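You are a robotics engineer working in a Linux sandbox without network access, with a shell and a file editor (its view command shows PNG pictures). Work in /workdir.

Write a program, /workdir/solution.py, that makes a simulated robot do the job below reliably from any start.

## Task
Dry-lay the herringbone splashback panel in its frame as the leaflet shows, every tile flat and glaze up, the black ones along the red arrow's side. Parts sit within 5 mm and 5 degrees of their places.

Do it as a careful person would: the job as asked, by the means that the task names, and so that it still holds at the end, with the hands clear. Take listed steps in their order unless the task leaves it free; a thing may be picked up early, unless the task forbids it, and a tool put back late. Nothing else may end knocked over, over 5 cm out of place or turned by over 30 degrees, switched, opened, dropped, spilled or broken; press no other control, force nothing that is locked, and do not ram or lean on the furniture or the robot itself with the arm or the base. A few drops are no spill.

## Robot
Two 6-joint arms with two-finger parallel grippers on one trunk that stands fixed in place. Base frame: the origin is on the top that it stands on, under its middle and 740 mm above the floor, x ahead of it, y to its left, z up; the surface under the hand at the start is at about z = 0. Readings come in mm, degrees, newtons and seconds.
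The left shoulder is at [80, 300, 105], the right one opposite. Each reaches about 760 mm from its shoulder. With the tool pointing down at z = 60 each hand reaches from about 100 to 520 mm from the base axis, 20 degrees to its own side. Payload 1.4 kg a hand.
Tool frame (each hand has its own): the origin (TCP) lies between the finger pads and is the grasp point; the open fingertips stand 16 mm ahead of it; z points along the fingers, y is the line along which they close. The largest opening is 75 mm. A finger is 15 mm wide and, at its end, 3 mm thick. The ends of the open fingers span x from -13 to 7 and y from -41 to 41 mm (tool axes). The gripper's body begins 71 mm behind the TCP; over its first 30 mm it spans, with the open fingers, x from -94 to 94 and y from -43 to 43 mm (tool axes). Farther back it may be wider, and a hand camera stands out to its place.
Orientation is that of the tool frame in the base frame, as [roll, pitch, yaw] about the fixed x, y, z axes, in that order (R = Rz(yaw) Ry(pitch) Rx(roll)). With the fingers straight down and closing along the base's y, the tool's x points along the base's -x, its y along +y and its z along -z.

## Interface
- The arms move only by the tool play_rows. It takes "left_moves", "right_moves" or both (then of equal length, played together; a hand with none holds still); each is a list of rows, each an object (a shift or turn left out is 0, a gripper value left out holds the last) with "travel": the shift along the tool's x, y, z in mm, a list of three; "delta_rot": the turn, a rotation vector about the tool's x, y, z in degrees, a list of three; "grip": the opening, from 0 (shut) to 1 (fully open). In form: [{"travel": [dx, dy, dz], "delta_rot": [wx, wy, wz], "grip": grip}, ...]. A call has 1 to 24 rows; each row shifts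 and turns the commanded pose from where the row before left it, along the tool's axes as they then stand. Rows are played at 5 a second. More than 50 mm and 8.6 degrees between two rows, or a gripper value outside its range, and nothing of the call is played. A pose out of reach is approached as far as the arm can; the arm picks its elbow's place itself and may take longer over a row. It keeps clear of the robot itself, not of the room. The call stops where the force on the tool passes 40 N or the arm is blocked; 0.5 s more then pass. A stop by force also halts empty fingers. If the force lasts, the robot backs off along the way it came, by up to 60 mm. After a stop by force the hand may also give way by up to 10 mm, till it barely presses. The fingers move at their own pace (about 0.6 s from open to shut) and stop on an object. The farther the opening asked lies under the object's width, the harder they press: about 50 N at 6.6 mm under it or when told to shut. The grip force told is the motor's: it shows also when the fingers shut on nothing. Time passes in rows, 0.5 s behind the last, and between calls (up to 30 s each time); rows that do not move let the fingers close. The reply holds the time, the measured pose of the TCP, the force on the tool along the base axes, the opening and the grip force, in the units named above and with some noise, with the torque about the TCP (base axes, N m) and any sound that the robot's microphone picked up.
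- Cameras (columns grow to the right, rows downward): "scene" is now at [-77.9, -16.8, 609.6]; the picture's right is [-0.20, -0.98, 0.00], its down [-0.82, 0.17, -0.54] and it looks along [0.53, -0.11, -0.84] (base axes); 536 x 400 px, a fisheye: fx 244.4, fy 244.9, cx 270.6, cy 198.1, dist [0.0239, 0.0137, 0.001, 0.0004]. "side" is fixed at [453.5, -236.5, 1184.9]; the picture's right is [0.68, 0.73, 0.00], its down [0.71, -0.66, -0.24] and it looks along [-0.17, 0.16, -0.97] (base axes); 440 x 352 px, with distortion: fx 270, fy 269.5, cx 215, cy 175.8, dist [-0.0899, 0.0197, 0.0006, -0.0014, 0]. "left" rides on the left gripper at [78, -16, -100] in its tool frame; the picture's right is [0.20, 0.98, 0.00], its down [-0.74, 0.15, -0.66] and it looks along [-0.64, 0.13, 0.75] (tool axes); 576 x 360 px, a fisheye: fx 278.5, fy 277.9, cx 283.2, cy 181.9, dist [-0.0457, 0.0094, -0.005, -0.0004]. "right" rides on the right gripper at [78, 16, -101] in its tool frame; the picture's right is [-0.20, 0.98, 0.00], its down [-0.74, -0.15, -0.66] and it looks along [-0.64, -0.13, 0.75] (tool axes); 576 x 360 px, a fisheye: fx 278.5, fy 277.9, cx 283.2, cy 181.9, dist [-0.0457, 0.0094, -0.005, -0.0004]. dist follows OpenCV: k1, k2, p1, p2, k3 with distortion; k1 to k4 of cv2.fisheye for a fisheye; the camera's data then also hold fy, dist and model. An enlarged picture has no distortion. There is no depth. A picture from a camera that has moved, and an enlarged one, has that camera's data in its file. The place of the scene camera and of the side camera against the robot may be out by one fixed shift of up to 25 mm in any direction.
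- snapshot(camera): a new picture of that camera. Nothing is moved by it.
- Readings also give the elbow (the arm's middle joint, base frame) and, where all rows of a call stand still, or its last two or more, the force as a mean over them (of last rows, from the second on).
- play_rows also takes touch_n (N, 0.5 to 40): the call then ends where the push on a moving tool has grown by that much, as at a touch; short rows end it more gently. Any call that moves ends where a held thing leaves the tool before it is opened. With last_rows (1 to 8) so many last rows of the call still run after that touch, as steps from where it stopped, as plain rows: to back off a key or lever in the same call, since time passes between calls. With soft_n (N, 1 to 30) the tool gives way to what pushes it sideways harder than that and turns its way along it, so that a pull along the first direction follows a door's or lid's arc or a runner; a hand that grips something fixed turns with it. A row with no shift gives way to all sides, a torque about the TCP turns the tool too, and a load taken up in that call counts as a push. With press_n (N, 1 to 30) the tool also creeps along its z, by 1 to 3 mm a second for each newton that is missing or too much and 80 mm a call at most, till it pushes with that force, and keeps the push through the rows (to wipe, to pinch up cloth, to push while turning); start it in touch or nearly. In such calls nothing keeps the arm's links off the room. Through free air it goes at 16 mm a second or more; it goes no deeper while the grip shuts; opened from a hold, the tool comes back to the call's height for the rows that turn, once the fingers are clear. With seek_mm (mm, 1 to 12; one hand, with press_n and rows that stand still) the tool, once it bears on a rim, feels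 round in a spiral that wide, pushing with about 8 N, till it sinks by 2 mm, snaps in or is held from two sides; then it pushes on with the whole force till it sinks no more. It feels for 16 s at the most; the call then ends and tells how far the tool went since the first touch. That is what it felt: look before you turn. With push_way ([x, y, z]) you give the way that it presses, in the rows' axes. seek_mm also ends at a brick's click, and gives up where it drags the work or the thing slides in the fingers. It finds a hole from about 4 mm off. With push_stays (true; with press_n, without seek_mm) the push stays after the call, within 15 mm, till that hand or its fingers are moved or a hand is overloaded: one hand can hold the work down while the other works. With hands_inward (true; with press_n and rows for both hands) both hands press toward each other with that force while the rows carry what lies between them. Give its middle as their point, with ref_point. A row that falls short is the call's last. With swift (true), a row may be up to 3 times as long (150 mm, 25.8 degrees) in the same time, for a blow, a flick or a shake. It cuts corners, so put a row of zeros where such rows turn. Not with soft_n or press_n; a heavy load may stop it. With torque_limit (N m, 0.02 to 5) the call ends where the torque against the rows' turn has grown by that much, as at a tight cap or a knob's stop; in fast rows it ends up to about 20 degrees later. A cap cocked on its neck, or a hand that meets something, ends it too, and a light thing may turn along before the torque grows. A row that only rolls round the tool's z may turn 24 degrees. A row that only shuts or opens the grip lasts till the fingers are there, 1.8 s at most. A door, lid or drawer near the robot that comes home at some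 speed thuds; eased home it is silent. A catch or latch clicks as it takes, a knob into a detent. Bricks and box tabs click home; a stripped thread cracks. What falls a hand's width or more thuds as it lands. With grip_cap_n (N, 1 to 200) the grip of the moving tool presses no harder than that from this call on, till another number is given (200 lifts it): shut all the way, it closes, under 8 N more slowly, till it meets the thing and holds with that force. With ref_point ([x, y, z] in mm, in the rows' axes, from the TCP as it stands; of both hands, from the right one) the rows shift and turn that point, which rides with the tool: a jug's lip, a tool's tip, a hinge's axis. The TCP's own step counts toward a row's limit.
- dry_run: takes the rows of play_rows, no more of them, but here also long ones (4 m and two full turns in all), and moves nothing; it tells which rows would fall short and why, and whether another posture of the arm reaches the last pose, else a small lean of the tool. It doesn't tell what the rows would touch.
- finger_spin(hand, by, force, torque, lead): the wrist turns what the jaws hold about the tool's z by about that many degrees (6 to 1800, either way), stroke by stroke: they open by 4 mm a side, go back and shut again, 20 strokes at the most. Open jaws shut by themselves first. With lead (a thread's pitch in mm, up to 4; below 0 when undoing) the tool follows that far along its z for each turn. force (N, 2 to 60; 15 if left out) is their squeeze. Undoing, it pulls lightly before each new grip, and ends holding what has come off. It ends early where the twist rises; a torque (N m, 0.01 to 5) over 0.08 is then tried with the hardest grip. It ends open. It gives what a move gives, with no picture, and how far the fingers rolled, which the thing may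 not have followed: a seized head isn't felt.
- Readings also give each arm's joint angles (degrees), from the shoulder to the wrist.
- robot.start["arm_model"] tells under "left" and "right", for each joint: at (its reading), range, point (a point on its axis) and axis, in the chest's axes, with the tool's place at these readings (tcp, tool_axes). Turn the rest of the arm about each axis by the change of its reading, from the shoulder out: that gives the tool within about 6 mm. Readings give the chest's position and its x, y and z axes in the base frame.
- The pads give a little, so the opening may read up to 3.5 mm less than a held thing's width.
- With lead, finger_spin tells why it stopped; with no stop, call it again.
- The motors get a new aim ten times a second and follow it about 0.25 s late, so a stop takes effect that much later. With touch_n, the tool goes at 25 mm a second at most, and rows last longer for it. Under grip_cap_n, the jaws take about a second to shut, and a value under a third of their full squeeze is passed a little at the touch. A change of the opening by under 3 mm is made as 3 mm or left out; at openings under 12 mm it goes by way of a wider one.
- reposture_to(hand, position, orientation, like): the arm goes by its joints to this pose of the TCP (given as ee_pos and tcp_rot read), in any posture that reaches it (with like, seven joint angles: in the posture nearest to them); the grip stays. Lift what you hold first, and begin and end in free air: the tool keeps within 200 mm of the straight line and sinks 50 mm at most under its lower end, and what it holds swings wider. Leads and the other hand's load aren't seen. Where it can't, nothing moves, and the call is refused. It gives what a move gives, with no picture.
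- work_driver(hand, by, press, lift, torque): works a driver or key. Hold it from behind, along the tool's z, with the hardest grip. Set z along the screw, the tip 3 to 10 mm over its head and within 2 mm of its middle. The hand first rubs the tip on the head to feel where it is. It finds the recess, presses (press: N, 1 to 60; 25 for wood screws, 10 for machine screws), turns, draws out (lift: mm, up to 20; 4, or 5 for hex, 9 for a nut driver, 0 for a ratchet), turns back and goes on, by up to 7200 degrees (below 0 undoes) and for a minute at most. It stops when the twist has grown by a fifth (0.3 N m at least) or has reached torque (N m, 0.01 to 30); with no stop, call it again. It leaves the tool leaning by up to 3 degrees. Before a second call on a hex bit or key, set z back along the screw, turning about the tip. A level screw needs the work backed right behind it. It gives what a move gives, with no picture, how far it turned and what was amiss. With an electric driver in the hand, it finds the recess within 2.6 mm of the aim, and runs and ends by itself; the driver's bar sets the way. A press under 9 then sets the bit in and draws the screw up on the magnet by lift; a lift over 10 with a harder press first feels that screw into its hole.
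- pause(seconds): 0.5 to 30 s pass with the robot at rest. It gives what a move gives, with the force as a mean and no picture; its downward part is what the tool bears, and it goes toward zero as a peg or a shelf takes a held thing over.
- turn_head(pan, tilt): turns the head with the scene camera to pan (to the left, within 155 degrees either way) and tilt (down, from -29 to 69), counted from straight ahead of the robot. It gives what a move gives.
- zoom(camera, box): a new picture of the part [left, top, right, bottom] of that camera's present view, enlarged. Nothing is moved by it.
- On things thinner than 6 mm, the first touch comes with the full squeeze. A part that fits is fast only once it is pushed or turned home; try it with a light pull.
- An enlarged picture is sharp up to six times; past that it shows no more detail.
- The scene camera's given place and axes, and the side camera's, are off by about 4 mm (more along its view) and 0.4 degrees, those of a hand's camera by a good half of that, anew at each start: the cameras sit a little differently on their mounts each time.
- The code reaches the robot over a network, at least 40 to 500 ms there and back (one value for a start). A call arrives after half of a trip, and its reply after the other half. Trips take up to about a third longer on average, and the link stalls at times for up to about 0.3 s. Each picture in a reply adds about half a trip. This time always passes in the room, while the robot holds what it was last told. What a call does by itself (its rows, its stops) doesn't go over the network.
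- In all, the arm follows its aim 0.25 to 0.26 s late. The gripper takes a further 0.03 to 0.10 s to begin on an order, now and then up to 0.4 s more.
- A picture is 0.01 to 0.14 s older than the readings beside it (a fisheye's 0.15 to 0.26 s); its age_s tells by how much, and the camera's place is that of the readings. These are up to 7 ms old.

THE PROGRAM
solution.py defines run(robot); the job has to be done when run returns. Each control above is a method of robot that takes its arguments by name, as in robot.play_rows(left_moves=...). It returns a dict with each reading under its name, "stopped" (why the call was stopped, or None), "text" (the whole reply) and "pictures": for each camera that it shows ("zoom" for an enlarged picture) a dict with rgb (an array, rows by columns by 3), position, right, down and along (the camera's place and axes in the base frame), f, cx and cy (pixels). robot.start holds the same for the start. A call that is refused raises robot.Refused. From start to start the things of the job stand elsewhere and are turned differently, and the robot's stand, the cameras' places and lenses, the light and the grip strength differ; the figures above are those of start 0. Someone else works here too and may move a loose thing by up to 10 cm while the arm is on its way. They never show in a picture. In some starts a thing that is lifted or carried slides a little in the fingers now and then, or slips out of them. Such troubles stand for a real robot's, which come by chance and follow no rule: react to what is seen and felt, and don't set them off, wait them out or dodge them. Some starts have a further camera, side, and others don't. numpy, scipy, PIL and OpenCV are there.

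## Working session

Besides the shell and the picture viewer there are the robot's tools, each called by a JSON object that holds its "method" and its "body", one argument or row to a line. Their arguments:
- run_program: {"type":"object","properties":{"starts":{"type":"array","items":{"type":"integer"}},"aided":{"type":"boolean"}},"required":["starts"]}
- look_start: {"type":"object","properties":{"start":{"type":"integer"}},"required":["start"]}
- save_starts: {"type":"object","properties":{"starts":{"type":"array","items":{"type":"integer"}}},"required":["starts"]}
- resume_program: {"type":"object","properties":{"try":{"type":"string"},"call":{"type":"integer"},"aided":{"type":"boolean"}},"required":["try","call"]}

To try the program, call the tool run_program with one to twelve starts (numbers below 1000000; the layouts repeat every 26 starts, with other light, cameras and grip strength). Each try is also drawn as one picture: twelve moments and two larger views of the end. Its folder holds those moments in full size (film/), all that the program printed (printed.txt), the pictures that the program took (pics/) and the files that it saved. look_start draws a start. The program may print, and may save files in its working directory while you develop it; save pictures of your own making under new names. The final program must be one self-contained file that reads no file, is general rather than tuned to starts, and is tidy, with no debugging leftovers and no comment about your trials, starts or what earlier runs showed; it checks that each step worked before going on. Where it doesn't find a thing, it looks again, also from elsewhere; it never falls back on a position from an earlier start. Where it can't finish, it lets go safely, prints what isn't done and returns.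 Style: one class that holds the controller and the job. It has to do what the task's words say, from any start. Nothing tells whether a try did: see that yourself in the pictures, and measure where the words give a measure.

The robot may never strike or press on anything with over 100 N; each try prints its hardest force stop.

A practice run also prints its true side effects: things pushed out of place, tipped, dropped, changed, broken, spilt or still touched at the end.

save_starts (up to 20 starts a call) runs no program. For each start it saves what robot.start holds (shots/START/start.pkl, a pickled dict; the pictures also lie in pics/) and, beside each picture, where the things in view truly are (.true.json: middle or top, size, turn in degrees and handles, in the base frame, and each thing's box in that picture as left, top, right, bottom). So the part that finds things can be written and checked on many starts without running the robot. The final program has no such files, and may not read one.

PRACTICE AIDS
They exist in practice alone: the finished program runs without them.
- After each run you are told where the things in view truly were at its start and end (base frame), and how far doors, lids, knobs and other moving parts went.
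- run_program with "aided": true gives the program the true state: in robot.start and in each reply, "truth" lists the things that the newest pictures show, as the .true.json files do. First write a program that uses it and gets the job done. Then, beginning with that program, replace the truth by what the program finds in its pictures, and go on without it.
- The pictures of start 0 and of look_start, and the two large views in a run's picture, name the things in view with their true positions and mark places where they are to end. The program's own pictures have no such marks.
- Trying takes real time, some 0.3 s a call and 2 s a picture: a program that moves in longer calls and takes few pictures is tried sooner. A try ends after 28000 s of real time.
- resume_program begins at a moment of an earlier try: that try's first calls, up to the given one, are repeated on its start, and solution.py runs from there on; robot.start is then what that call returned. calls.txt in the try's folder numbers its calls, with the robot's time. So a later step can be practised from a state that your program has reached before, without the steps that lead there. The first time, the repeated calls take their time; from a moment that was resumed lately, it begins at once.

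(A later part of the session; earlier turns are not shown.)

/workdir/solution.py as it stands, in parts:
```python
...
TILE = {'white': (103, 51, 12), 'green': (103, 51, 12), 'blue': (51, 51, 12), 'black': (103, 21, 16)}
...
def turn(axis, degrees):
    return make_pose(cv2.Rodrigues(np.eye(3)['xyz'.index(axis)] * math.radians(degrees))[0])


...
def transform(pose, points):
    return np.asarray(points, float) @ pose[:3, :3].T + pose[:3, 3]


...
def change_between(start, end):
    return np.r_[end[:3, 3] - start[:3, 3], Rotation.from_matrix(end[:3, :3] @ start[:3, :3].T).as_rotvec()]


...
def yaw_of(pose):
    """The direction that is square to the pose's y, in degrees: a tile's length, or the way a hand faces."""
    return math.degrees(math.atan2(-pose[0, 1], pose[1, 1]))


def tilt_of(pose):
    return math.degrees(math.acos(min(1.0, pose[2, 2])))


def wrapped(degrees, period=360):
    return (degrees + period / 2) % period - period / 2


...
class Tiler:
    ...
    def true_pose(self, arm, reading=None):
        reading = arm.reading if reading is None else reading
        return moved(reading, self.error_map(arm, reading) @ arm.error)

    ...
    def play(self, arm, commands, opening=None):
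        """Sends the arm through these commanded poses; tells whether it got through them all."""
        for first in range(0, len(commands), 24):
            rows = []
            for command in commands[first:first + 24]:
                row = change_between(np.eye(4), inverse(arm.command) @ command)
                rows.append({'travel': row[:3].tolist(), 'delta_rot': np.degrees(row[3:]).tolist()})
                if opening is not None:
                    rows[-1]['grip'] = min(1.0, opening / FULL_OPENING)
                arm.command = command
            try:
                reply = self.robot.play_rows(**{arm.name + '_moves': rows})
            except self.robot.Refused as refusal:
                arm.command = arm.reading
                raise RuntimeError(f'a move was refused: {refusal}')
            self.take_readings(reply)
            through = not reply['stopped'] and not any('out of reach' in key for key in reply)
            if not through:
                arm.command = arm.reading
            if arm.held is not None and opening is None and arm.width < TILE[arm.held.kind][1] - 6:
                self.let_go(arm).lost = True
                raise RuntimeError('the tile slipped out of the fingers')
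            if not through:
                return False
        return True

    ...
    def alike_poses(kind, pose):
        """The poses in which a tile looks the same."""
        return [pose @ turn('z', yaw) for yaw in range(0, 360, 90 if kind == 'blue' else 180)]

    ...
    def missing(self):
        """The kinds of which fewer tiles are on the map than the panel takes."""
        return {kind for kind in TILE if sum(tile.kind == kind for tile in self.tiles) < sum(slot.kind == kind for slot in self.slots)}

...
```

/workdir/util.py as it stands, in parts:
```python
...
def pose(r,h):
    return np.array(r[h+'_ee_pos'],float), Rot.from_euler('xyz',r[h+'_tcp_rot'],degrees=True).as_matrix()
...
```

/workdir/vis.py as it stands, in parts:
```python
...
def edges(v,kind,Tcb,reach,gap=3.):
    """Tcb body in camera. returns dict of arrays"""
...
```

```bash
cd /workdir && cat src/d_map.py
```

```text
    # ---------------------------------------------------------------- the map of the bench

    @staticmethod
    def footprint(tile, pose=None, margin=0.0):
        length, width, _ = TILE[tile.kind]
        return rectangle(tile.pose if pose is None else pose, length + 2 * margin, width + 2 * margin)

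    def frame_footprint(self):
        return rectangle(self.frame.pose, *(2 * (OPENING + BATTEN)))

    def battens(self):
        return [rectangle(self.frame.pose @ shift(*(low + high)[:2] / 2), *(high - low)[:2]) for low, high in self.solids('frame')]

    def feet(self):
        """The outlines of the robot's feet on the bench."""
        return [rectangle(shift(*arm.base[:2]), 70, 195) for arm in self.arms] + [rectangle(shift(*MAST[0]), 90, 90)]

    def obstacles(self, but):
        """The outline and the top of everything that lies on the bench, but for one tile."""
        return [(outline, BATTEN_TOP) for outline in self.battens()] + [(outline, 5.0) for outline in self.feet()] + [
            (self.footprint(tile), self.footprint(tile)[:, 2].max() + TILE[tile.kind][2]) for tile in self.tiles if tile is not but]

    def survey(self):
        """Looks the bench over with the scene camera, both arms out of the way."""
        for arm in self.arms:
            self.park(arm)
        views = [self.scene_view([x, y, 0]) for x in (30, 450) for y in (-480, 0, 480)]
        if self.frame is None:
            self.find_frame(views)
        plan = self.from_above(views, MAP_LOW, MAP_HIGH, 12)
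        self.map_bench(plan)
        self.map_tiles(views, plan)

    def find_frame(self, views):
        """Finds the frame and its arrow; the frame's known size also sets the scene camera's height and tilt right."""
        plan = self.from_above(views, MAP_LOW, MAP_HIGH, BATTEN_TOP)
        for _, x, y, yaw in self.match(plan, 2 * OPENING, range(0, 180, 5), plan.thing, plan.wood, (-40, -2), (3, 19), 100)[:3]:
            view = self.scene_view([x, y, 0], 100)
            frame = Record(kind='frame', pose=flat(x, y, yaw), spread=spread(20, 0.01, 0.002, 4))
            result = self.fit(view, view.pose, np.diag(spread(0.1, 14, 0.5, 0.01) ** 2), [frame], (14, 10, 7, 4, 2.5, 2))
            correction = result.camera @ inverse(view.pose)
            view.pose, pose = result.camera, result.poses[0]
            near = self.from_above([view], pose[:2, 3] - 230, pose[:2, 3] + 230, BATTEN_TOP)
            ends = [pose, pose @ turn('z', 180)]
            reds = [self.share(near, near.red, end @ shift(OPENING[0] + BATTEN / 2, 0), BATTEN, 40) for end in ends]
            if result.support[0] > 0.4 and max(reds) > 0.04 + 2 * min(reds):
                frame.pose, frame.spread = ends[int(np.argmax(reds))], FIXED
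                self.frame, self.scene_correction = frame, correction @ self.scene_correction
                for other in views:
                    other.pose = correction @ other.pose
                return
        raise RuntimeError('the frame with its red arrow was not found')

    def map_bench(self, plan):
        """Notes where the bench top is, where it is bare, and how far each spot is from the standing leaflet."""
        wood = cv2.morphologyEx(np.uint8(plan.wood > 0.5), cv2.MORPH_OPEN, np.ones((15, 15), np.uint8))
        count, labels, stats, middles = cv2.connectedComponentsWithStats(wood)
        pieces = [i for i in range(1, count) if stats[i, cv2.CC_STAT_AREA] > 1500
                  and np.linalg.norm(MAP_LOW + 2 * middles[i, ::-1] - self.frame.pose[:2, 3]) < 800]
        spots = cv2.findNonZero(np.uint8(np.isin(labels, pieces)))
        top = cv2.fillConvexPoly(np.zeros_like(wood), cv2.convexHull(spots), 1)
        things = cv2.morphologyEx(np.uint8(plan.thing > 0.5), cv2.MORPH_CLOSE, np.ones((3, 3), np.uint8)) & top
        cv2.fillConvexPoly(things, np.int32(self.cells(self.frame_footprint())[::-1]).T, 0)
        outlines = cv2.findContours(things, cv2.RETR_EXTERNAL, cv2.CHAIN_APPROX_SIMPLE)[0]
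        square = np.uint8(self.stencil((84, 84), yaw_of(self.frame.pose), -99, 0) > 0)
        large = cv2.morphologyEx(cv2.drawContours(things, outlines, -1, 1, -1), cv2.MORPH_OPEN, square)
        large[:self.cells(np.array([150, 0]))[0]] = 0
        self.bench = Record(top=top > 0, seen=plan.seen.copy(), bare=plan.wood > 0.5,
                            to_leaflet=2 * cv2.distanceTransform(1 - large, cv2.DIST_L2, 5))

    def map_tiles(self, views, plan):
        """Drops loose tiles from the map that are gone, and adds those that show up."""
        self.tiles = [tile for tile in self.tiles if tile.slot is not None
                      or self.share(plan, plan.wood, tile.pose, *np.subtract(TILE[tile.kind][:2], 8)) < 0.55]
        places = []
        for kinds, period in ((('green', 'white'), 180), (('blue',), 90), (('black',), 180)):
            found = self.match(plan, TILE[kinds[0]][:2], range(0, period, 10), plan.thing, plan.wood)
            places += [(score, kind, flat(x, y, yaw)) for score, x, y, yaw in found if score > 0.45 for kind in kinds]
        settled = []
        for _, kind, pose in sorted(places, key=lambda place: -place[0]):
            tile = Record(kind=kind, pose=pose, spread=spread(8, 0.1, 0.1, 6), slot=None, failures=0, lost=False)
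            core = self.footprint(tile, margin=-7)
            if (any(gap(core, outline) < 0 for outline in [self.frame_footprint()] + settled)
                    or any(gap(self.footprint(tile, margin=-10), outline) < -12 for outline in self.feet())
                    or self.bench.to_leaflet[self.cells(pose[:3, 3])] < 8 or not self.has_colour(plan, kind, pose)
                    or self.share(plan, plan.seen, pose, *np.add(TILE[kind][:2], 14)) < 0.86):
                continue
            view = max(views, key=lambda view: self.in_sight(view, self.pixels(view, core)).sum()
                       - np.abs(self.pixels(view, pose[:3, 3]) / len(view.rgb) - 0.5).max())
            result = self.fit(view, view.pose, np.diag(FIXED ** 2), [tile], (8, 5, 3, 2))
            if result.support[0] < 0.6 or result.shown[0] < 0.45 or result.spreads[0, :2].max() > 2:
                continue
            tile.pose, tile.spread = result.poses[0], LOOSE
            settled.append(self.footprint(tile))
            known = [other for other in self.tiles if gap(self.footprint(other), self.footprint(tile, margin=-7)) < 0]
            if not any(other.kind in (kind, 'green' if kind == 'white' else kind) and self.misplacement(other, tile.pose) < 9
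                       for other in known):
                self.tiles = [other for other in self.tiles if not any(other is twin for twin in known)] + [tile]

    @staticmethod
    def alike_poses(kind, pose):
        """The poses in which a tile looks the same."""
        return [pose @ turn('z', yaw) for yaw in range(0, 360, 90 if kind == 'blue' else 180)]

    def misplacement(self, tile, pose):
        """How far the tile's worst corner is from lying at this pose, seen from above."""
        return min(np.linalg.norm((self.footprint(tile) - self.footprint(tile, alike))[:, :2], axis=1).max()
                   for alike in self.alike_poses(tile.kind, pose))

    def missing(self):
        """The kinds of which fewer tiles are on the map than the panel takes."""
        return {kind for kind in TILE if sum(tile.kind == kind for tile in self.tiles) < sum(slot.kind == kind for slot in self.slots)}

    def search(self, enough):
        """Goes over the parts of the bench that have not been seen with the hands' cameras, until enough() holds."""
        stations = [(arm, self.about_base(arm, swing, radius, 100, facing, lean))
                    for arm in self.arms for swing in range(-135, 136, 15)
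                    for radius, facing, lean in ((210, 0, 0), (300, 0, 0), (400, 0, 0), (500, 0, 20))]
        stations = [(arm, tool) for arm, tool in stations if self.within_reach(arm, tool, 2)]
        while not enough() and stations:
            unseen = np.float32(self.bench.top & ~self.bench.seen & (self.bench.to_leaflet > 0))
            unseen = cv2.GaussianBlur(cv2.erode(unseen, np.ones((7, 7))), (0, 0), 35)
            best = max(range(len(stations)), key=lambda i: unseen[self.cells(stations[i][1][:3, 3])])
            arm, tool = stations.pop(best)
            if unseen[self.cells(tool[:3, 3])] < 0.04:
                return
            self.take_turn(arm)
            self.travel(arm, tool)
            self.look(arm, explore=230)

    # ---------------------------------------------------------------- looking with a hand

    def take_turn(self, arm):
        """Clears the way for this arm and, the first time, gets to know it."""
        self.park(self.other(arm))
        self.rise(arm)
        if not arm.calibrated:
            self.calibrate(arm)

    def calibrate(self, arm):
        """Measures the camera against the fingertips, and the arm's error against the things on the bench."""
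        marks = [tile.pose[:3, 3] for tile in self.tiles] + list(self.frame_footprint()) * 2
        stations = [self.about_base(arm, swing, radius, 85) for swing in range(-100, 101, 20) for radius in (240, 320, 400)]
        stations = sorted((tool for tool in stations if self.within_reach(arm, tool, 2)), key=lambda tool: -sum(
            math.exp(-(np.linalg.norm(mark[:2] - tool[:2, 3]) / 130) ** 2) for mark in marks))
        places, looks = [], 0
        for tool in stations[:8]:
            self.travel(arm, tool, FULL_OPENING)
            if arm.lens is arm.mount and (place := self.find_fingertips(arm)) is not None:
                if any(np.linalg.norm(place - earlier) < 0.8 for earlier in places):
                    arm.lens = make_pose(arm.mount[:3, :3], place)
                places.append(place)
            if arm.lens is not arm.mount:
                looks += self.look(arm).trusted
            if looks >= 2:
                break
        arm.calibrated = True

    def look(self, arm, focus=None, explore=0):
        """Takes a picture with the hand and brings the arm's error and the poses of the things in it up to date.

        The result tells whether the picture could be trusted, and how much of the focus's outline agrees with it.
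        """
        view = self.hand_view(arm)
        if arm.held is not None:
            arm.held.pose = view.tool @ arm.hold
        things = [self.frame] + [tile for tile in self.tiles if np.linalg.norm(tile.pose[:2, 3] - view.tool[:2, 3]) < 230]
        to_pose = self.error_map(arm, view.reading)
        covariance = to_pose @ arm.doubt @ to_pose.T
        result = self.fit(view, view.tool, covariance, things)
        resting = np.array([thing is not arm.held for thing in things])

        def trusted(fit):
            return fit.agreeing[resting].sum() > max(24, 0.45 * resting[fit.edges.owner].sum())

        if not trusted(result) or covariance[0, 0] + covariance[1, 1] > 100:
            for offset in self.offsets(view, things, covariance):
                other = self.fit(view, view.tool, covariance, things, (10, 7, 4, 2.5, 1.5, 1.2), offset)
                if other.agreeing[resting].sum() > result.agreeing[resting].sum():
                    result = other
        result.trusted, result.focus, result.view, result.things = trusted(result), 0.0, view, things
        if result.trusted:
            self.learn_error(arm, view.reading, result.change, result.covariance)
            view.pose = result.camera
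        for thing, pose, support, agreeing in zip(things, result.poses, result.support, result.agreeing):
            if thing is arm.held and support > 0.35:
                arm.hold = arm.lens @ inverse(result.camera) @ pose
                thing.pose = view.pose @ inverse(arm.lens) @ arm.hold
            elif result.trusted and thing is not self.frame and support > 0.4 and agreeing > 12:
                thing.pose = pose
            if thing is focus and (result.trusted or thing is arm.held):
                result.focus = support * min(1.0, agreeing / 20)
        if explore:
            self.explore(view, explore)
        return result

    def offsets(self, view, things, covariance):
        """Shifts of the camera's estimate that would make a mapped thing meet a like thing in the picture."""
        middle = view.tool[:2, 3]
        plan = self.from_above([view], middle - 260, middle + 260, 14)
        limit = 12 + 3.5 * math.sqrt(max(covariance[0, 0], covariance[1, 1]))
        offsets = []
        for thing in things:
            yaws = yaw_of(thing.pose) + np.array([-5, 0, 5])
            if thing is self.frame:
                places = self.match(plan, 2 * OPENING, yaws, plan.thing, plan.wood, (-20, -2), (3, 19))
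            elif thing.spread is LOOSE:
                places = [place for place in self.match(plan, TILE[thing.kind][:2], yaws, plan.thing, plan.wood) if place[0] > 0.4]
            else:
                continue
            near = [thing.pose[:2, 3] - (x, y) for _, x, y, _ in places if math.dist(thing.pose[:2, 3], (x, y)) < limit]
            offsets += [(math.dist(thing.pose[:2, 3], middle), offset) for offset in near[:1]]
        return [offset for _, offset in sorted(offsets, key=lambda entry: entry[0])[:4]]

    def explore(self, view, reach):
        """Maps what a hand's picture shows within this reach of the fingers."""
        low = np.clip(2 * np.floor((view.pose[:2, 3] + 0.6 * view.pose[2, 3] * view.pose[:2, 2] - reach) / 2), MAP_LOW, MAP_HIGH - 2 * reach)
        plan = self.from_above([view], low, low + 2 * reach, 12)
        self.map_tiles([view], plan)
        row, column = self.cells(low)
        patch = np.s_[row:row + reach, column:column + reach]
        self.bench.seen[patch] |= plan.seen
        self.bench.bare[patch] = np.where(plan.seen, plan.wood > 0.5, self.bench.bare[patch])
```

```bash
cd /workdir && cat src/e_plan.py src/f_job.py
```

```text
    # ---------------------------------------------------------------- planning

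    @staticmethod
    def fingertips_at(pose, lean):
        """The tool pose that puts the lowest point of the fingertips at this pose's origin."""
        return pose @ turn('y', 180 - lean) @ shift(-TIP_HALF_LENGTH * np.clip(lean / 10, -1, 1), 0, -TIP_AHEAD)

    def grip(self, kind, lean):
        """The tool's pose in the axes of the tile that it grips: a shallow grip, so that the fingers clear the neighbours."""
        return self.fingertips_at(shift(0, 0, TILE[kind][2] - GRIP_DEPTH[kind] - abs(lean) / 40), lean)

    def strain(self, arm, tool, lean):
        """The cost of working at this pose, infinite where the arm cannot come down to it."""
        if not (self.within_reach(arm, tool, 1) and self.within_reach(arm, self.raised(arm, tool, HOVER))):
            return math.inf
        _, _, elbow, _, tilt, roll = np.abs(np.degrees(self.posture(arm, tool).angles))
        return abs(lean) * (1 if lean > 0 else 1.5) + 0.6 * max(0, 45 - elbow) + 0.3 * max(0, roll - 95) + 0.1 * tilt

    def ways(self, kind, poses, keys=None):
        """For each arm and lean that can serve a tile at one of these (cost, pose): the least cost and its pose."""
        ways = {}
        for index, lean in keys or itertools.product((0, 1), LEANS):
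            for extra, pose in poses:
                if math.dist(pose[:2, 3], self.arms[index].base[:2]) < 660:
                    cost = extra + self.strain(self.arms[index], pose @ self.grip(kind, lean), lean)
                    if cost < ways.get((index, lean), (math.inf,))[0]:
                        ways[index, lean] = cost, pose
        return ways

    def finger_room(self, tile, pose):
        """The free width beside a tile at this pose, on its left and on its right, where the fingertips come down."""
        _, width, height = TILE[tile.kind]
        rooms = []
        for side in (1, -1):
            tip = transform(pose, [0, side * width / 2, height - GRIP_DEPTH[tile.kind] - 1.5])
            near = [outline for outline, top in self.obstacles(tile)
                    if top > tip[2] and np.linalg.norm(outline[:, :2] - tip[:2], axis=1).min() < 200]
            rooms.append(next((room for room in (17, 14, 11, 9, 7.5) if all(
                gap(rectangle(pose @ shift(1, side * (width + room) / 2), 28, room), outline) > 0 for outline in near)), 0))
        return rooms

    def ways_to_take(self, tile, pose=None):
        poses = [(min(self.finger_room(tile, alike)), alike) for alike in self.alike_poses(tile.kind, tile.pose if pose is None else pose)]
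        return self.ways(tile.kind, [(2 * max(0, 14 - room), alike) for room, alike in poses if room])

    def ways_to_lay(self, slot):
        poses = self.alike_poses(slot.kind, self.frame.pose @ slot.aim)
        return self.ways(slot.kind, [(2 * self.release_height(None, slot.kind, pose, self.grip(slot.kind, 0)), pose) for pose in poses])

    def release_height(self, tile, kind, pose, tool_in_tile):
        """How far above this pose a tile has to be let go so that the opening fingers stay above what is beside it."""
        height = 0.0
        for side in (1, -1):
            corners = [[x, side * (TILE[kind][1] + TIP_THICKNESS) / 2, TIP_AHEAD] for x in (-TIP_HALF_LENGTH, TIP_HALF_LENGTH)]
            tips = transform(pose @ tool_in_tile, corners)
            swept = rectangle(flat(*tips.mean(0)[:2], yaw_of(pose)) @ shift(0, 2.5 * side), 28, 8)
            height = max([height] + [top + 0.9 - tips[:, 2].min() for outline, top in self.obstacles(tile) if gap(swept, outline) < 0])
        return height

    def free_spots(self, tile):
        """Poses at which this tile could lie on the bare bench with room for the fingers."""
        free = np.uint8(self.bench.bare & self.bench.top)
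        for outline in [self.frame_footprint()] + [outline for outline, _ in self.obstacles(tile)]:
            cv2.fillConvexPoly(free, np.int32(self.cells(outline)[::-1]).T, 0)
        room = 2 * cv2.distanceTransform(cv2.medianBlur(free, 7), cv2.DIST_L2, 5)
        length, width, _ = TILE[tile.kind]
        spine = np.linspace(-1, 1, 5)[:, None] * [(length - width) / 2, 0, 0]
        middles = MAP_LOW + 24 * np.argwhere(room[::12, ::12] > width / 2 + 17)
        poses = (flat(x, y, yaw) for x, y in middles for yaw in range(0, 90 if tile.kind == 'blue' else 180, 30))
        return [pose for pose in poses if room[self.cells(transform(pose, spine))].min() > width / 2 + 17]

    def plan_relay(self, tile, takes, lays, target):
        """The best spot to put a tile down so that it can be taken again in a way that reaches its place."""
        givers = sorted(takes, key=lambda key: takes[key][0])
        givers = [key for key in givers if sum(other[0] == key[0] for other in givers[:givers.index(key)]) < 2]
        bases = [self.arms[index].base[:2] for index in {key[0] for key in lays}]

        def detour(pose):
            reach = [min(math.dist(pose[:2, 3], base) for base in group) for group in (bases, [self.arms[key[0]].base[:2] for key in givers])]
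            return 0.03 * (math.dist(pose[:2, 3], tile.pose[:2, 3]) + math.dist(pose[:2, 3], target[:2, 3])) \
                + sum(0.25 * max(0, radius - 400) + 0.25 * max(0, 220 - radius) for radius in reach)

        plans = []
        for spot in sorted(self.free_spots(tile), key=detour)[:400]:
            poses = [(0, pose) for pose in self.alike_poses(tile.kind, spot)]
            puts = self.ways(tile.kind, poses, givers)
            if puts and self.misplacement(tile, spot) > 25:
                onward = min([cost + lays[key][0] for key, (cost, _) in self.ways(tile.kind, poses, list(lays)).items()] or [300])
                plans += [(takes[key][0] + cost + onward + detour(spot), key, pose) for key, (cost, pose) in puts.items()]
            if sum(plan[0] < 300 for plan in plans) > 12:
                break
        return min(plans, key=lambda plan: plan[0], default=None)

    def plan_press(self, tile, goal, leans=(0, 10, 20, 30, 40, 47)):
        """An arm and a tool pose, in the tile's axes, to press on a tile and draw it to this pose."""
        length, width, height = TILE[tile.kind]
        plans = []
        for arm in self.arms:
            inward = transform(inverse(tile.pose), arm.base)[:2]
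            edge = np.clip(100 * inward / np.linalg.norm(inward), [12 - length / 2, min(0, 11 - width / 2)], [length / 2 - 12, max(0, width / 2 - 11)])
            for part, lean, yaw in itertools.product((0, 0.5, 1), leans, range(0, 360, 15)):
                if np.linalg.norm(inward) < 760 and (not plans or 40 * part + lean < min(plan[0] for plan in plans)):
                    press = self.fingertips_at(flat(*part * edge, yaw, height), lean)
                    cost = self.strain(arm, tile.pose @ press, lean) + 40 * part + 0.2 * abs(wrapped(yaw, 90))
                    if cost < math.inf and self.within_reach(arm, goal @ press):
                        plans.append((cost, arm, press))
        return min(plans, key=lambda plan: plan[0], default=None)

    def plan_drag(self, tile):
        """Where to draw a tile that no hand can grip where it lies."""
        outlines = [(outline, min(1.0, gap(self.footprint(tile), outline)) - 0.5) for outline, _ in self.obstacles(tile)]
        base = min((arm.base[:2] for arm in self.arms), key=lambda base: math.dist(base, tile.pose[:2, 3]))
        goals = []
        for distance, angle in itertools.product((16, 35, 60, 90), np.radians(range(0, 360, 20))):
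            goal = shift(distance * math.cos(angle), distance * math.sin(angle)) @ tile.pose
            swept = cv2.convexHull(np.float32(np.vstack([self.footprint(tile), self.footprint(tile, goal)])[:, :2]))[:, 0]
            if self.bench.to_leaflet[self.cells(self.footprint(tile, goal))].min() > 10 and self.bench.top[self.cells(self.footprint(tile, goal, 15))].all():
                blocked = [gap(swept, outline) < least for outline, least in outlines]
                if not any(blocked[:7]):
                    takes = [cost for cost, _ in self.ways_to_take(tile, goal).values()]
                    goals.append((min(takes + [100 + math.dist(base, goal[:2, 3]) / 2]) + 0.1 * distance + 150 * sum(blocked), goal))
        for cost, goal in sorted(goals, key=lambda entry: entry[0])[:5]:
            if (press := self.plan_press(tile, goal)) is not None:
                return cost + press[0], goal, *press[1:]
        return None

    def plan(self, slot):
        """The next thing to do for a place in the frame: lay a tile there, or first bring one within reach."""
        lays = self.ways_to_lay(slot)
        if not lays:
            raise RuntimeError('the place is out of reach')
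        target = self.frame.pose @ slot.aim
        tiles = [tile for tile in self.tiles if tile.kind == slot.kind and tile.slot is None]
        tiles = [tile for tile in tiles if gap(self.footprint(tile), self.frame_footprint()) < -3] or tiles
        takes = [self.ways_to_take(tile) for tile in tiles]
        plans = [Record(cost=ways[key][0] + lays[key][0] + 0.02 * math.dist(tile.pose[:2, 3], target[:2, 3]) + 70 * tile.failures,
                        action='lay', tile=tile, arm=self.arms[key[0]], lean=key[1], start=ways[key][1], goal=lays[key][1])
                 for tile, ways in zip(tiles, takes) for key in ways if key in lays]
        for tile, ways in sorted(zip(tiles, takes), key=lambda entry: (entry[0].failures, min([way[0] for way in entry[1].values()] or [999]))):
            if any(plan.cost < 100 + 70 * tile.failures or plan.action != 'lay' and plan.cost < 300 for plan in plans):
                break
            if ways and (relay := self.plan_relay(tile, ways, lays, target)) is not None:
                cost, key, goal = relay
                plans.append(Record(cost=cost + 60 + 70 * tile.failures, action='relay', tile=tile, arm=self.arms[key[0]],
                                    lean=key[1], start=ways[key][1], goal=goal))
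            if (not ways or tile.failures >= 2) and (drag := self.plan_drag(tile)) is not None:
                cost, goal, arm, press = drag
                plans.append(Record(cost=cost + 150, action='drag', tile=tile, arm=arm, press=press, goal=goal))
        return min(plans, key=lambda plan: plan.cost, default=None)

    # ---------------------------------------------------------------- handling a tile

    def approach(self, arm, tile, tool_in_tile, opening):
        """Brings the hand above a tile and makes sure that the tile is still where the map has it."""
        mapped = tile.pose
        self.take_turn(arm)
        self.travel(arm, self.raised(arm, tile.pose @ tool_in_tile, HOVER), opening)
        result = self.look(arm, tile, explore=150 if tile.slot is None else 0)
        if result.focus < 0.5 or not any(tile is other for other in self.tiles):
            tile.failures += 1
            raise RuntimeError(f'the {tile.kind} tile is not where it was')
        if self.misplacement(tile, mapped) > 5:
            self.move_to(arm, self.raised(arm, tile.pose @ tool_in_tile, 22))
            self.look(arm, tile)

    def pick(self, arm, tile, pose, lean):
        """Grips a tile, seen as lying at this one of its alike poses, and lifts it."""
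        width = TILE[tile.kind][1]
        tile.pose, grip = pose, self.grip(tile.kind, lean)
        self.approach(arm, tile, grip, width + 12)
        rooms = self.finger_room(tile, tile.pose)
        if not min(rooms) or not self.within_reach(arm, tile.pose @ grip, -2):
            tile.failures += 1
            raise RuntimeError(f'the {tile.kind} tile cannot be gripped as planned')
        left, right = ((room - 5) / 2 for room in rooms)
        grip = shift(0, (left - right) / 2) @ grip
        self.move_to(arm, shift(0, 0, GRIP_DEPTH[tile.kind] + 9) @ tile.pose @ grip, 12, width + left + right)
        self.settle(arm, shift(0, 0, GRIP_DEPTH[tile.kind] + 7) @ tile.pose @ grip, 0.9 if min(rooms) < 12 else 2.0)
        if min(rooms) < 12:
            self.look(arm, tile)
            self.settle(arm, shift(0, 0, GRIP_DEPTH[tile.kind] + 6) @ tile.pose @ grip, 0.7)
        for _ in range(3):
            self.settle(arm, tile.pose @ grip, 1.0, lead=5)
            self.look(arm, tile)
            miss = change_between(self.true_pose(arm), tile.pose @ grip)
            if abs(miss[2]) < 0.9 and size_of(miss) < 2.5:
                break
        else:
            if miss[2] < -1.8:
                tile.failures += 1
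                raise RuntimeError(f'the fingers did not get down beside the {tile.kind} tile')
        self.set_opening(arm, 0)
        if abs(arm.width - width + 0.5) > 4:
            tile.failures += 1
            self.set_opening(arm, width + left + right)
            raise RuntimeError(f'the fingers did not close on the {tile.kind} tile')
        cv2.fillConvexPoly(self.bench.bare.view(np.uint8), np.int32(self.cells(self.footprint(tile, margin=10))[::-1]).T, 1)
        arm.held, arm.hold, tile.spread = tile, inverse(self.true_pose(arm)) @ tile.pose, HELD
        arm.hold[1, 3] = 0
        self.move_by(arm, [0, 0, 16, 0, 0, 0], 6)
        if self.look(arm, tile).focus < 0.35:
            print(f'The {tile.kind} tile in the fingers is hard to see.')
        self.rise(arm)

    def release(self, arm, by, spread_after):
        """Opens the fingers by so much, and lifts the hand clear."""
        tile = arm.held
        tile.pose, tile.spread = self.true_pose(arm) @ arm.hold, spread_after
        self.set_opening(arm, TILE[tile.kind][1] + by)
        self.let_go(arm)
        self.move_by(arm, [0, 0, 24, 0, 0, 0], 6)

    def put_down(self, arm, spot):
        """Sets the held tile on the bare bench."""
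        tile = arm.held
        self.travel(arm, self.raised(arm, spot @ inverse(arm.hold), HOVER))
        self.look(arm, tile)
        self.move_to(arm, shift(0, 0, 8) @ spot @ inverse(arm.hold), 10)
        self.settle(arm, shift(0, 0, -1) @ spot @ inverse(arm.hold), 1.5, lead=6, tries=4)
        self.release(arm, 14, LOOSE)
        tile.pose = flat(*tile.pose[:2, 3], yaw_of(tile.pose))
        self.look(arm, tile)
        self.rise(arm)

    def drag(self, arm, tile, press, goal):
        """Presses on a tile with the shut fingers and draws it along to this pose."""
        way = change_between(tile.pose, goal)[:2]
        self.approach(arm, tile, press, 0)
        self.move_to(arm, shift(0, 0, 10) @ tile.pose @ press, 12)
        self.settle(arm, shift(0, 0, 4) @ tile.pose @ press, 1.5)
        self.move_by(arm, [0, 0, -14, 0, 0, 0], 4)
        self.move_by(arm, [*way * (1 + 6 / np.linalg.norm(way)), 0, 0, 0, 0], 5)
        self.move_by(arm, [*way * -6 / np.linalg.norm(way), 0, 0, 0, 0], 6)
        self.move_by(arm, [0, 0, 45, 0, 0, 0], 9, 60)
        tile.pose, tile.failures = goal, 0
        self.look(arm, tile, explore=150)

    # ---------------------------------------------------------------- laying a tile in the frame

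    def plan_entry(self, tile, aim):
        """How a tile gets to its aim: it comes down a little aside, clear of its neighbours, and then slides up to them.

        Gives the aim, centred if it lies between two tiles; the shift aside; the least room there; whether that is over a batten.
        """
        def room(outlines, axis):
            own = self.footprint(tile, aim)
            low, high = -99.0, 99.0
            for outline in outlines:
                if min(own[:, 1 - axis].max() - outline[:, 1 - axis].min(), outline[:, 1 - axis].max() - own[:, 1 - axis].min()) > 7:
                    if outline[:, axis].mean() > own[:, axis].mean():
                        high = min(high, outline[:, axis].min() - own[:, axis].max())
                    else:
                        low = max(low, outline[:, axis].max() - own[:, axis].min())
            return low, high

        to_frame = inverse(self.frame.pose)
        tiles = [transform(to_frame, self.footprint(other)) for other in self.tiles if other.slot is not None and other is not tile]
        battens = [transform(to_frame, outline) for outline in self.battens()]
        aside, least, over_batten = np.zeros(2), 4.5, False
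        for axis in (0, 1):
            low, high = room(tiles + battens, axis)
            if high - low < 9:
                low, high = room(tiles, axis)
                over_batten |= high - low >= 9
            if high - low < 9:
                aim = shift(*np.eye(2)[axis] * (low + high) / 2) @ aim
                least = min(least, (high - low) / 2)
            else:
                aside[axis] = np.clip(0, low + 4.5, high - 4.5)
        return Record(aim=aim, aside=aside, least=least, over_batten=over_batten)

    def guide(self, arm, goal, tolerance, looks=4):
        """Brings the held tile to a pose in the frame's axes by eye; gives what it still misses by: sideways, and too high."""
        for _ in range(looks):
            self.settle(arm, self.frame.pose @ goal @ inverse(arm.hold), 0.6 * tolerance)
            result = self.look(arm, arm.held)
            if not result.trusted:
                continue
            now, wanted = self.footprint(arm.held), self.footprint(arm.held, self.frame.pose @ goal)
            sideways, high = np.abs((now - wanted) @ self.frame.pose[:3, :2]).max(), (now - wanted)[:, 2].max()
            if sideways < tolerance and -1.5 < high < 2.0:
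                break
        if not result.trusted:
            raise RuntimeError('the frame is not where it was')
        return sideways, high

    def lay(self, arm, slot, pose):
        """Lays the held tile in its place, which is this one of the place's alike poses."""
        tile, aim = arm.held, inverse(self.frame.pose) @ pose
        clear = TILE['black'][2] + 4 if tile.kind != 'black' else TILE['black'][2] + 2

        def tool_for(goal):
            return self.frame.pose @ goal @ inverse(arm.hold)

        entry = self.plan_entry(tile, aim)
        self.travel(arm, self.raised(arm, tool_for(shift(*entry.aside) @ aim), HOVER - BOARD))
        for attempt in range(3):
            if not self.look(arm, tile).trusted:
                raise RuntimeError('the frame is not where it was')
            entry = self.plan_entry(tile, aim)
            start = shift(*entry.aside) @ entry.aim
            release = self.release_height(tile, tile.kind, self.frame.pose @ entry.aim, inverse(arm.hold))
            slide = max(release, BATTEN_TOP - BOARD + 2.2 if entry.over_batten else 2.5)
            self.move_to(arm, tool_for(shift(0, 0, clear) @ start), 10)
            if entry.least < 4 or attempt:
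                self.guide(arm, shift(0, 0, 14.5 if entry.least < 4 else clear) @ start, 0.6 if entry.least < 4 else 1.5)
                for height in (12, 10):
                    self.settle(arm, tool_for(shift(0, 0, max(height, slide)) @ start), 0.5, tries=5)
            else:
                self.settle(arm, tool_for(shift(0, 0, clear - 2) @ start), 1.2)
            self.settle(arm, tool_for(shift(0, 0, slide) @ start), 1.0, lead=5, tries=5)
            if entry.over_batten:
                self.guide(arm, shift(0, 0, slide) @ entry.aim, 0.9, looks=3)
            else:
                self.settle(arm, tool_for(shift(0, 0, slide) @ entry.aim), 0.8, tries=5)
            release = self.release_height(tile, tile.kind, self.frame.pose @ entry.aim, inverse(arm.hold))
            sideways, high = self.guide(arm, shift(0, 0, max(release, 0.7)) @ entry.aim, 0.9, looks=3)
            if sideways < 1.6 + 0.5 * attempt and high < 3 + attempt:
                break
            self.move_by(arm, [0, 0, 22, 0, 0, 0], 6)
        else:
            raise RuntimeError(f'the {tile.kind} tile does not go into its place')
        self.release(arm, 6, ASKEW)
        tile.pose = flat(*tile.pose[:2, 3], yaw_of(tile.pose), BOARD)
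        tile.slot, slot.tile = slot, tile
        self.inspect(arm, slot)

    def inspect(self, arm, slot):
        """Looks at a laid tile from above, and notes whether it lies flat and in its place."""
        tile = slot.tile
        tile.spread = ASKEW
        result = self.look(arm, tile)
        heights = self.footprint(tile)[:, 2] - BOARD
        slot.done = result.focus > 0.4 and heights.max() < 3 and self.misplacement(tile, self.frame.pose @ slot.aim) < 2.6
        if result.focus > 0.4 and heights.max() < 3:
            tile.spread = LAID
            tile.pose = flat(*tile.pose[:2, 3], yaw_of(tile.pose), BOARD)
            self.look(arm, tile)
            slot.done = self.misplacement(tile, self.frame.pose @ slot.aim) < 2.6
        self.rise(arm)

    # ---------------------------------------------------------------- the job

    def work_on(self, slot):
        """Does the next thing that this place needs."""
        if slot.tile is not None:
            raise RuntimeError('the tile needs a correction')
        if slot.kind in self.missing() and not any(tile.kind == slot.kind and tile.slot is None for tile in self.tiles):
            self.survey()
            self.search(lambda: slot.kind not in self.missing())
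        plan = self.plan(slot)
        if plan is None:
            raise RuntimeError(f'no {slot.kind} tile is within reach')
        if plan.action == 'drag':
            self.drag(plan.arm, plan.tile, plan.press, plan.goal)
            return
        self.pick(plan.arm, plan.tile, plan.start, plan.lean)
        if plan.action == 'relay':
            self.put_down(plan.arm, plan.goal)
        else:
            self.lay(plan.arm, slot, plan.goal)

    def run(self):
        self.take_readings(self.robot.turn_head(pan=0, tilt=69))
        self.scene_pose = self.camera_pose(self.robot.snapshot(camera='scene')['pictures']['scene'])
        self.survey()
        self.search(lambda: not self.missing())
        for slot in self.slots:
            for _ in range(8):
                if slot.done:
                    break
                try:
                    self.work_on(slot)
                except RuntimeError as trouble:
                    print(f'{slot.name}: {trouble}')
                    if slot.tile is not None or any(arm.held is not None for arm in self.arms):
                        return
        for arm in self.arms:
            self.park(arm)


def run(robot):
    Tiler(robot).run()
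```

```bash
cd /workdir && cat build.sh dbg.py dev_survey.py tile.py; cat reach.py | head -40; ls runs | tail -30; ls runs/013_start24
```

```text
#!/bin/sh
cd /workdir; cat src/*.py > core.py; if [ -n "$1" ]; then cat core.py "$@" > solution.py; else cp core.py solution.py; fi
import numpy as np,cv2
def overlay(t,view,res,k=1):
    im=cv2.resize(np.clip(view.rgb[:,:,::-1],0,255).astype('u1'),None,fx=k,fy=k,interpolation=cv2.INTER_CUBIC);e=res.edges
    for u,f,a,m,n,sc in zip(e.pixels,e.found,e.agrees,e.miss,e.normal,e.scale):
        p=u+m*sc*n
        cv2.circle(im,tuple(int(x) for x in ((p+.5)*k-.5)*16),17,(0,255,0) if a else (0,0,255) if f else (255,0,255),-1,cv2.LINE_AA,4)
    return im
def lines(res,i):
    e=res.edges;s=''
    for l in np.unique(e.line[e.owner==i]):
        m=e.line==l;g=m&e.found
        s+=f"{e.signal[m][0]}:{-np.median(e.miss[g]) if g.any() else 9:+.2f}({(m&e.agrees).sum()}/{g.sum()}/{m.sum()}) "
    return s

import pickle
np.set_printoptions(precision=1,suppress=True,linewidth=200)
def run(robot):
    t=Tiler(robot);D={'start':{k:v for k,v in robot.start.items()},'sets':[],'hand':[]}
    for arm in t.arms: print(arm.name,arm.mount[:3,3],t.find_fingertips(arm))
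    t.take_readings(robot.turn_head(pan=0,tilt=69))
    t.scene_picture=robot.snapshot(camera='scene')['pictures']['scene'];D['scene']=t.scene_picture
    for swing in (68,110):
        for arm in t.arms: t.park(arm,swing)
        for arm in t.arms:
            print(arm.name,arm.reading[:3,3],t.find_fingertips(arm));v=t.hand_view(arm);v.rgb=v.rgb.astype('u1');D['hand'].append((arm.name,arm.width,v))
        vs=[t.scene_view([x,y,0]) for x in (30,450) for y in (-480,0,480)]
        for v in vs: v.rgb=v.rgb.astype('u1')
        D['sets'].append(([a.reading for a in t.arms],vs))
    pickle.dump(D,open('data.pkl','wb'))
import cv2,sys,numpy as np
def mont(ims,cols=3,size=None):
    H=max(i.shape[0] for i in ims);W=max(i.shape[1] for i in ims)
    g=[cv2.copyMakeBorder(i,0,H-i.shape[0],0,W-i.shape[1],0) for i in ims]
    while len(g)%cols:g.append(g[0]*0)
    m=np.vstack([np.hstack(g[i:i+cols]) for i in range(0,len(g),cols)])
    if size: m=cv2.resize(m,None,fx=size,fy=size,interpolation=cv2.INTER_AREA)
    return m
if __name__=='__main__':
    ims=[]
    for f in sys.argv[3:]:
        i=cv2.imread(f);cv2.putText(i,f.split('/')[-1][:-4],(5,20),0,0.6,(0,255,255),1);ims.append(i)
    cv2.imwrite('/workdir/pics/z.png',mont(ims,int(sys.argv[1]),float(sys.argv[2])))
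import numpy as np,pickle,json,glob,cv2
from util import down
np.set_printoptions(precision=1,suppress=True,linewidth=200)
LO=np.array([-148,-88,2,-88,2,-118.]);HI=np.array([173,118,175,88,178,118.])
def ik(side,p,R):
    # side +1 left
    W=p+R@np.array([-44,0,-166.3])-np.array([60,300*side,105.])
    az=np.arctan2(W[1],W[0]);c,s=np.cos(az),np.sin(az)
    Rl=np.array([[c,s,0],[-s,c,0],[0,0,1]])@R
    a=Rl[:,2];th=np.arctan2(a[0],a[2])%(2*np.pi)
    r=np.hypot(W[0],W[1])-20-74*np.sin(th);z=W[2]-74*np.cos(th)
    d=np.hypot(r,z);L1,L2=264,np.hypot(245,60)
    if d>L1+L2-3:return None
    e=np.arccos((d*d-L1*L1-L2*L2)/(2*L1*L2))
    q2=np.arctan2(r,z)-np.arctan2(L2*np.sin(e),L1+L2*np.cos(e));q3=e+np.arctan2(60,245)
    b=np.array([np.cos(th),0,-np.sin(th)])
    q5=np.pi/2+side*np.arcsin(a[1])*-1
    q6=np.arctan2(b@Rl[:,1],b@Rl[:,0])*side*-1
    q=np.degrees([-side*az,q2,q3,th-q2-q3,q5,q6])
    return q
def ok(q,m=2): return q is not None and (q>LO+m).all() and (q<HI-m).all()
def truth(s):
    T={}
    for f in glob.glob(f'shots/{s}/pics/*.true.json'):
        for t in json.load(open(f))['things']: T[(t['name'],tuple(t['centre']))]=t
    return list(T.values())
if __name__=='__main__':
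  from util import pose
  d=pickle.load(open('shots/5/start.pkl','rb'))
  for h,s in (('left',1),('right',-1)): print(ik(s,*pose(d,h)),d[h+'_joint angles'])
  print(ik(-1,np.array([415.,-379.7,28.6]),down(90)))
  for s in range(26):
    out=[]
    for t in truth(s):
        best=(99,)
        for side in (1,-1):
            for k in range(0,360,90 if 'blue' in t['name'] else 180):
                for lean in sorted(range(-60,65,5),key=abs):
                    if ok(ik(side,np.array([*t['centre'][:2],24]),down(t['yaw']+k,lean))):
                        best=min(best,(abs(lean),lean,side));break
003_start1
004_start18
005_start18
006_start18
007_start18
008_start24
009_start18
010_start18
011_start18
012_start18
013_start10
013_start13
013_start22
013_start24
013_start3
013_start6
calls.txt
data.pkl
film
film.png
pics
printed.txt
solution.py
```

View /workdir/start0/pics/000_side.png

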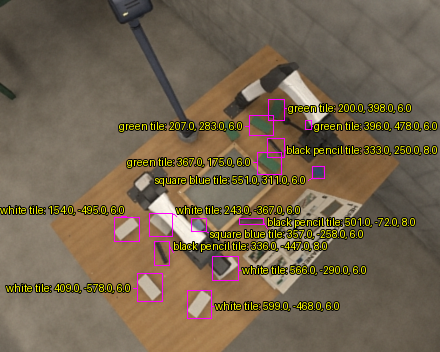

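```bash
cd /workdir && cat > dev.py <<'EOF'


# ======================================================================= development wrapper
import pickle, traceback, time, os
np.set_printoptions(precision=1, suppress=True, linewidth=200)
LOG = open('log.txt', 'w')


class Proxy:
    def __init__(self, robot):
        self.r, self.n, self.time, self.truth, self.last = robot, 0, 0, [], None
        self.start, self.Refused = robot.start, robot.Refused

    def __getattr__(self, name):
        def call(**kw):
            self.n += 1
            reply = getattr(self.r, name)(**kw)
            self.time = reply.get('time', self.time)
            if reply.get('truth'):
                self.truth = reply['truth']
            if name == 'play_rows':
                self.last = reply
                odd = [k for k in reply if 'reach' in k or 'sound' in k or 'heard' in k]
                if reply['stopped'] or odd:
                    log('   !!', self.n, reply['stopped'], [(k, reply[k]) for k in odd])
            return reply
        return call


def log(*a):
    print(*a, file=LOG, flush=True)


def overlay(view, res, k=1):
    im = np.ascontiguousarray(np.clip(view.rgb[:, :, ::-1], 0, 255).astype('u1'))
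    e = res.edges
    for u, f, a, m, n, sc in zip(e.pixels, e.found, e.agrees, e.miss, e.normal, e.scale):
        p = u + m * sc * n
        cv2.circle(im, tuple(int(x) for x in np.clip(p, -999, 9999) * 16), 17, (0, 255, 0) if a else (0, 0, 255) if f else (255, 0, 255), -1, cv2.LINE_AA, 4)
    return im


def P(pose):
    r = np.degrees(Rotation.from_matrix(pose[:3, :3] @ turn('z', -yaw_of(pose))[:3, :3]).as_rotvec())
    return f'({pose[0,3]:.1f},{pose[1,3]:.1f},{pose[2,3]:.1f}|{yaw_of(pose):.1f}' + (f' t{tilt_of(pose):.1f})' if 0.3 < tilt_of(pose) < 90 else ')')


def C(c):
    return f'[{c[0]:.1f} {c[1]:.1f} {c[2]:.1f}|{np.degrees(c[3]):.1f} {np.degrees(c[4]):.1f} {np.degrees(c[5]):.1f}]'


class Dev(Tiler):
    depth = 0

    def true_of(self, tile):
        best = None
        for t in self.robot.truth:
            if tile.kind in t['name']:
                d = math.dist(t['centre'][:2], tile.pose[:2, 3])
                if d < 45 and (best is None or d < best[0]):
                    best = d, t
        if best is None:
            return ''
        t = best[1]
        c = transform(tile.pose, [0, 0, TILE[tile.kind][2] / 2])
        return f" est-true {c - np.array(t['centre'])} {wrapped(yaw_of(tile.pose) - t['yaw'], 90):.1f}"

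    def look(self, arm, focus=None, *a, **k):
        before = None if focus is None else (self.true_pose(arm) @ arm.hold if focus is arm.held else focus.pose)
        r = super().look(arm, focus, *a, **k)
        n = self.robot.n
        cv2.imwrite(f'L{n:04d}.jpg', overlay(r.view, r), [1, 85])
        s = f'{"  " * self.depth}look {n} {arm.name[0]} tr={int(r.trusted)} d{C(r.change)} sd{np.sqrt(np.diag(r.covariance))[:3]} n={r.edges.agrees.sum()}/{len(r.edges.agrees)}'
        if focus is not None:
            s += f' foc={r.focus:.2f} {P(focus.pose)} moved{C(change_between(before, focus.pose))}' + self.true_of(focus)
            if focus.slot is not None:
                s += ' off' + C(change_between(self.frame.pose @ focus.slot.place, min(self.alike_poses(focus.kind, focus.pose), key=lambda p: abs(wrapped(yaw_of(p) - yaw_of(self.frame.pose @ focus.slot.place))))))
        log(s)
        return r

    def settle(self, arm, goal, *a, **k):
        n = self.robot.n
        ok = super().settle(arm, goal, *a, **k)
        log(f'{"  " * self.depth}settle {n}+{self.robot.n - n} ok={int(ok)} miss{C(change_between(self.true_pose(arm), goal))} lead{C(change_between(arm.reading, arm.command))} F{np.array(self.robot.last[arm.name + "_force"])}')
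        return ok

    def set_opening(self, arm, opening):
        super().set_opening(arm, opening)
        log(f'{"  " * self.depth}opening {opening:.1f} -> {arm.width}')

    def work_on(self, slot):
        robot, self.robot = self.robot, None
        pickle.dump((dict(vars(self)), robot.start), open(f'S{robot.n:04d}.pkl', 'wb')) if SAVE else None
        self.robot = robot
        log(f'=== {self.robot.n} t={self.robot.time:.0f} {slot.name}')
        try:
            return super().work_on(slot)
        except RuntimeError as e:
            log('TROUBLE', self.robot.n, e)
            raise


def traced(name, describe=None):
    def method(self, *a, **k):
        def d(x):
            if isinstance(x, np.ndarray):
                return P(x) if x.shape == (4, 4) else str(x)
            return getattr(x, 'name', None) or (x.kind + P(x.pose) if hasattr(x, 'kind') else str(x)[:20])
        log('  ' * self.depth + f'{name} {self.robot.n}', *map(d, a))
        self.depth += 1
        try:
            r = getattr(Tiler, name)(self, *a, **k)
        finally:
            self.depth -= 1
        if describe:
            log('  ' * self.depth + '->', describe(self, r))
        return r
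    setattr(Dev, name, method)


for name in ('pick', 'put_down', 'drag', 'lay', 'calibrate', 'nudge', 'recover', 'release', 'correct'):
    if hasattr(Tiler, name):
        traced(name)
traced('inspect', lambda s, r: [sl.done for sl in s.slots].count(True))
traced('guide', lambda s, r: np.array(r))
for name in ('survey', 'search'):
    traced(name, lambda s, r: f'frame {P(s.frame.pose)} missing {s.missing()} ' + ' '.join(t.kind[:3] + P(t.pose) for t in s.tiles if t.slot is None))
SAVE = True


def run(robot):
    proxy = Proxy(robot)
    t0 = time.time()
    try:
        t = Dev(proxy)
        t.run()
    except Exception:
        traceback.print_exc()
        log(traceback.format_exc())
    print('calls', proxy.n, 'time', proxy.time, 'real', round(time.time() - t0), 'done', sum(s.done for s in t.slots))
    log('frame', P(t.frame.pose))
EOF
./build.sh dev.py && python3 -c "import ast;ast.parse(open('solution.py').read())"
```

```text
(no output)
```

{"method": "run_program", "body": {
  "starts": [18],
  "aided": true
}}

```text
start 18: the program ran to its end; ended at 329 s after 289 calls; force stops 0; side effects: splash black1 is still touched; picture: runs/014_start18/film.png
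truly, at the start (base frame, mm): black pencil tile middle [519.0, -15.0, 8.0], turned -88.0 degrees; black pencil tile middle [464.0, -520.0, 8.0], turned 9.0 degrees; black pencil tile middle [406.0, 297.0, 8.0], turned -34.0 degrees; square blue tile middle [604.0, -365.0, 6.0], turned -91.0 degrees; white tile middle [417.0, -379.0, 6.0], turned 0.0 degrees; white tile middle [190.0, -275.0, 6.0], turned -45.0 degrees; square blue tile middle [494.0, -168.0, 6.0], turned -110.0 degrees; green tile middle [359.0, 493.0, 6.0], turned -131.0 degrees; green tile middle [341.0, 182.0, 6.0], turned 91.0 degrees; green tile middle [172.0, 437.0, 6.0], turned -94.0 degrees; green tile middle [260.0, 315.0, 6.0], turned 109.0 degrees; white tile middle [307.0, -508.0, 6.0], turned 52.0 degrees; white tile middle [158.0, -421.0, 6.0], turned 21.0 degrees; white tile middle [117.0, -65.0, 6.0], turned 125.0 degrees; square blue tile middle [545.0, 305.0, 6.0], turned -159.0 degrees; square blue tile middle [507.0, 136.0, 6.0], turned -92.0 degrees
truly, at the end (base frame, mm): black pencil tile middle [519.0, -15.0, 8.0], turned -88.0 degrees; black pencil tile middle [464.0, -520.0, 8.0], turned 9.0 degrees; black pencil tile middle [421.0, 46.0, 47.0], turned -88.0 degrees; square blue tile middle [604.0, -365.0, 6.0], turned -91.0 degrees; white tile middle [417.0, -379.0, 6.0], turned 0.0 degrees; white tile middle [190.0, -275.0, 6.0], turned -45.0 degrees; square blue tile middle [494.0, -168.0, 6.0], turned -110.0 degrees; green tile middle [359.0, 493.0, 6.0], turned -131.0 degrees; green tile middle [341.0, 182.0, 6.0], turned 91.0 degrees; green tile middle [172.0, 437.0, 6.0], turned -94.0 degrees; green tile middle [260.0, 315.0, 6.0], turned 109.0 degrees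; white tile middle [307.0, -508.0, 6.0], turned 52.0 degrees; white tile middle [158.0, -421.0, 6.0], turned 21.0 degrees; white tile middle [117.0, -65.0, 6.0], turned 125.0 degrees; square blue tile middle [545.0, 305.0, 6.0], turned -159.0 degrees; square blue tile middle [507.0, 136.0, 6.0], turned -92.0 degrees
black tile (column 1, row 1): the black tile does not go into its place
calls 289 time 328.4 real 319 done 0
```

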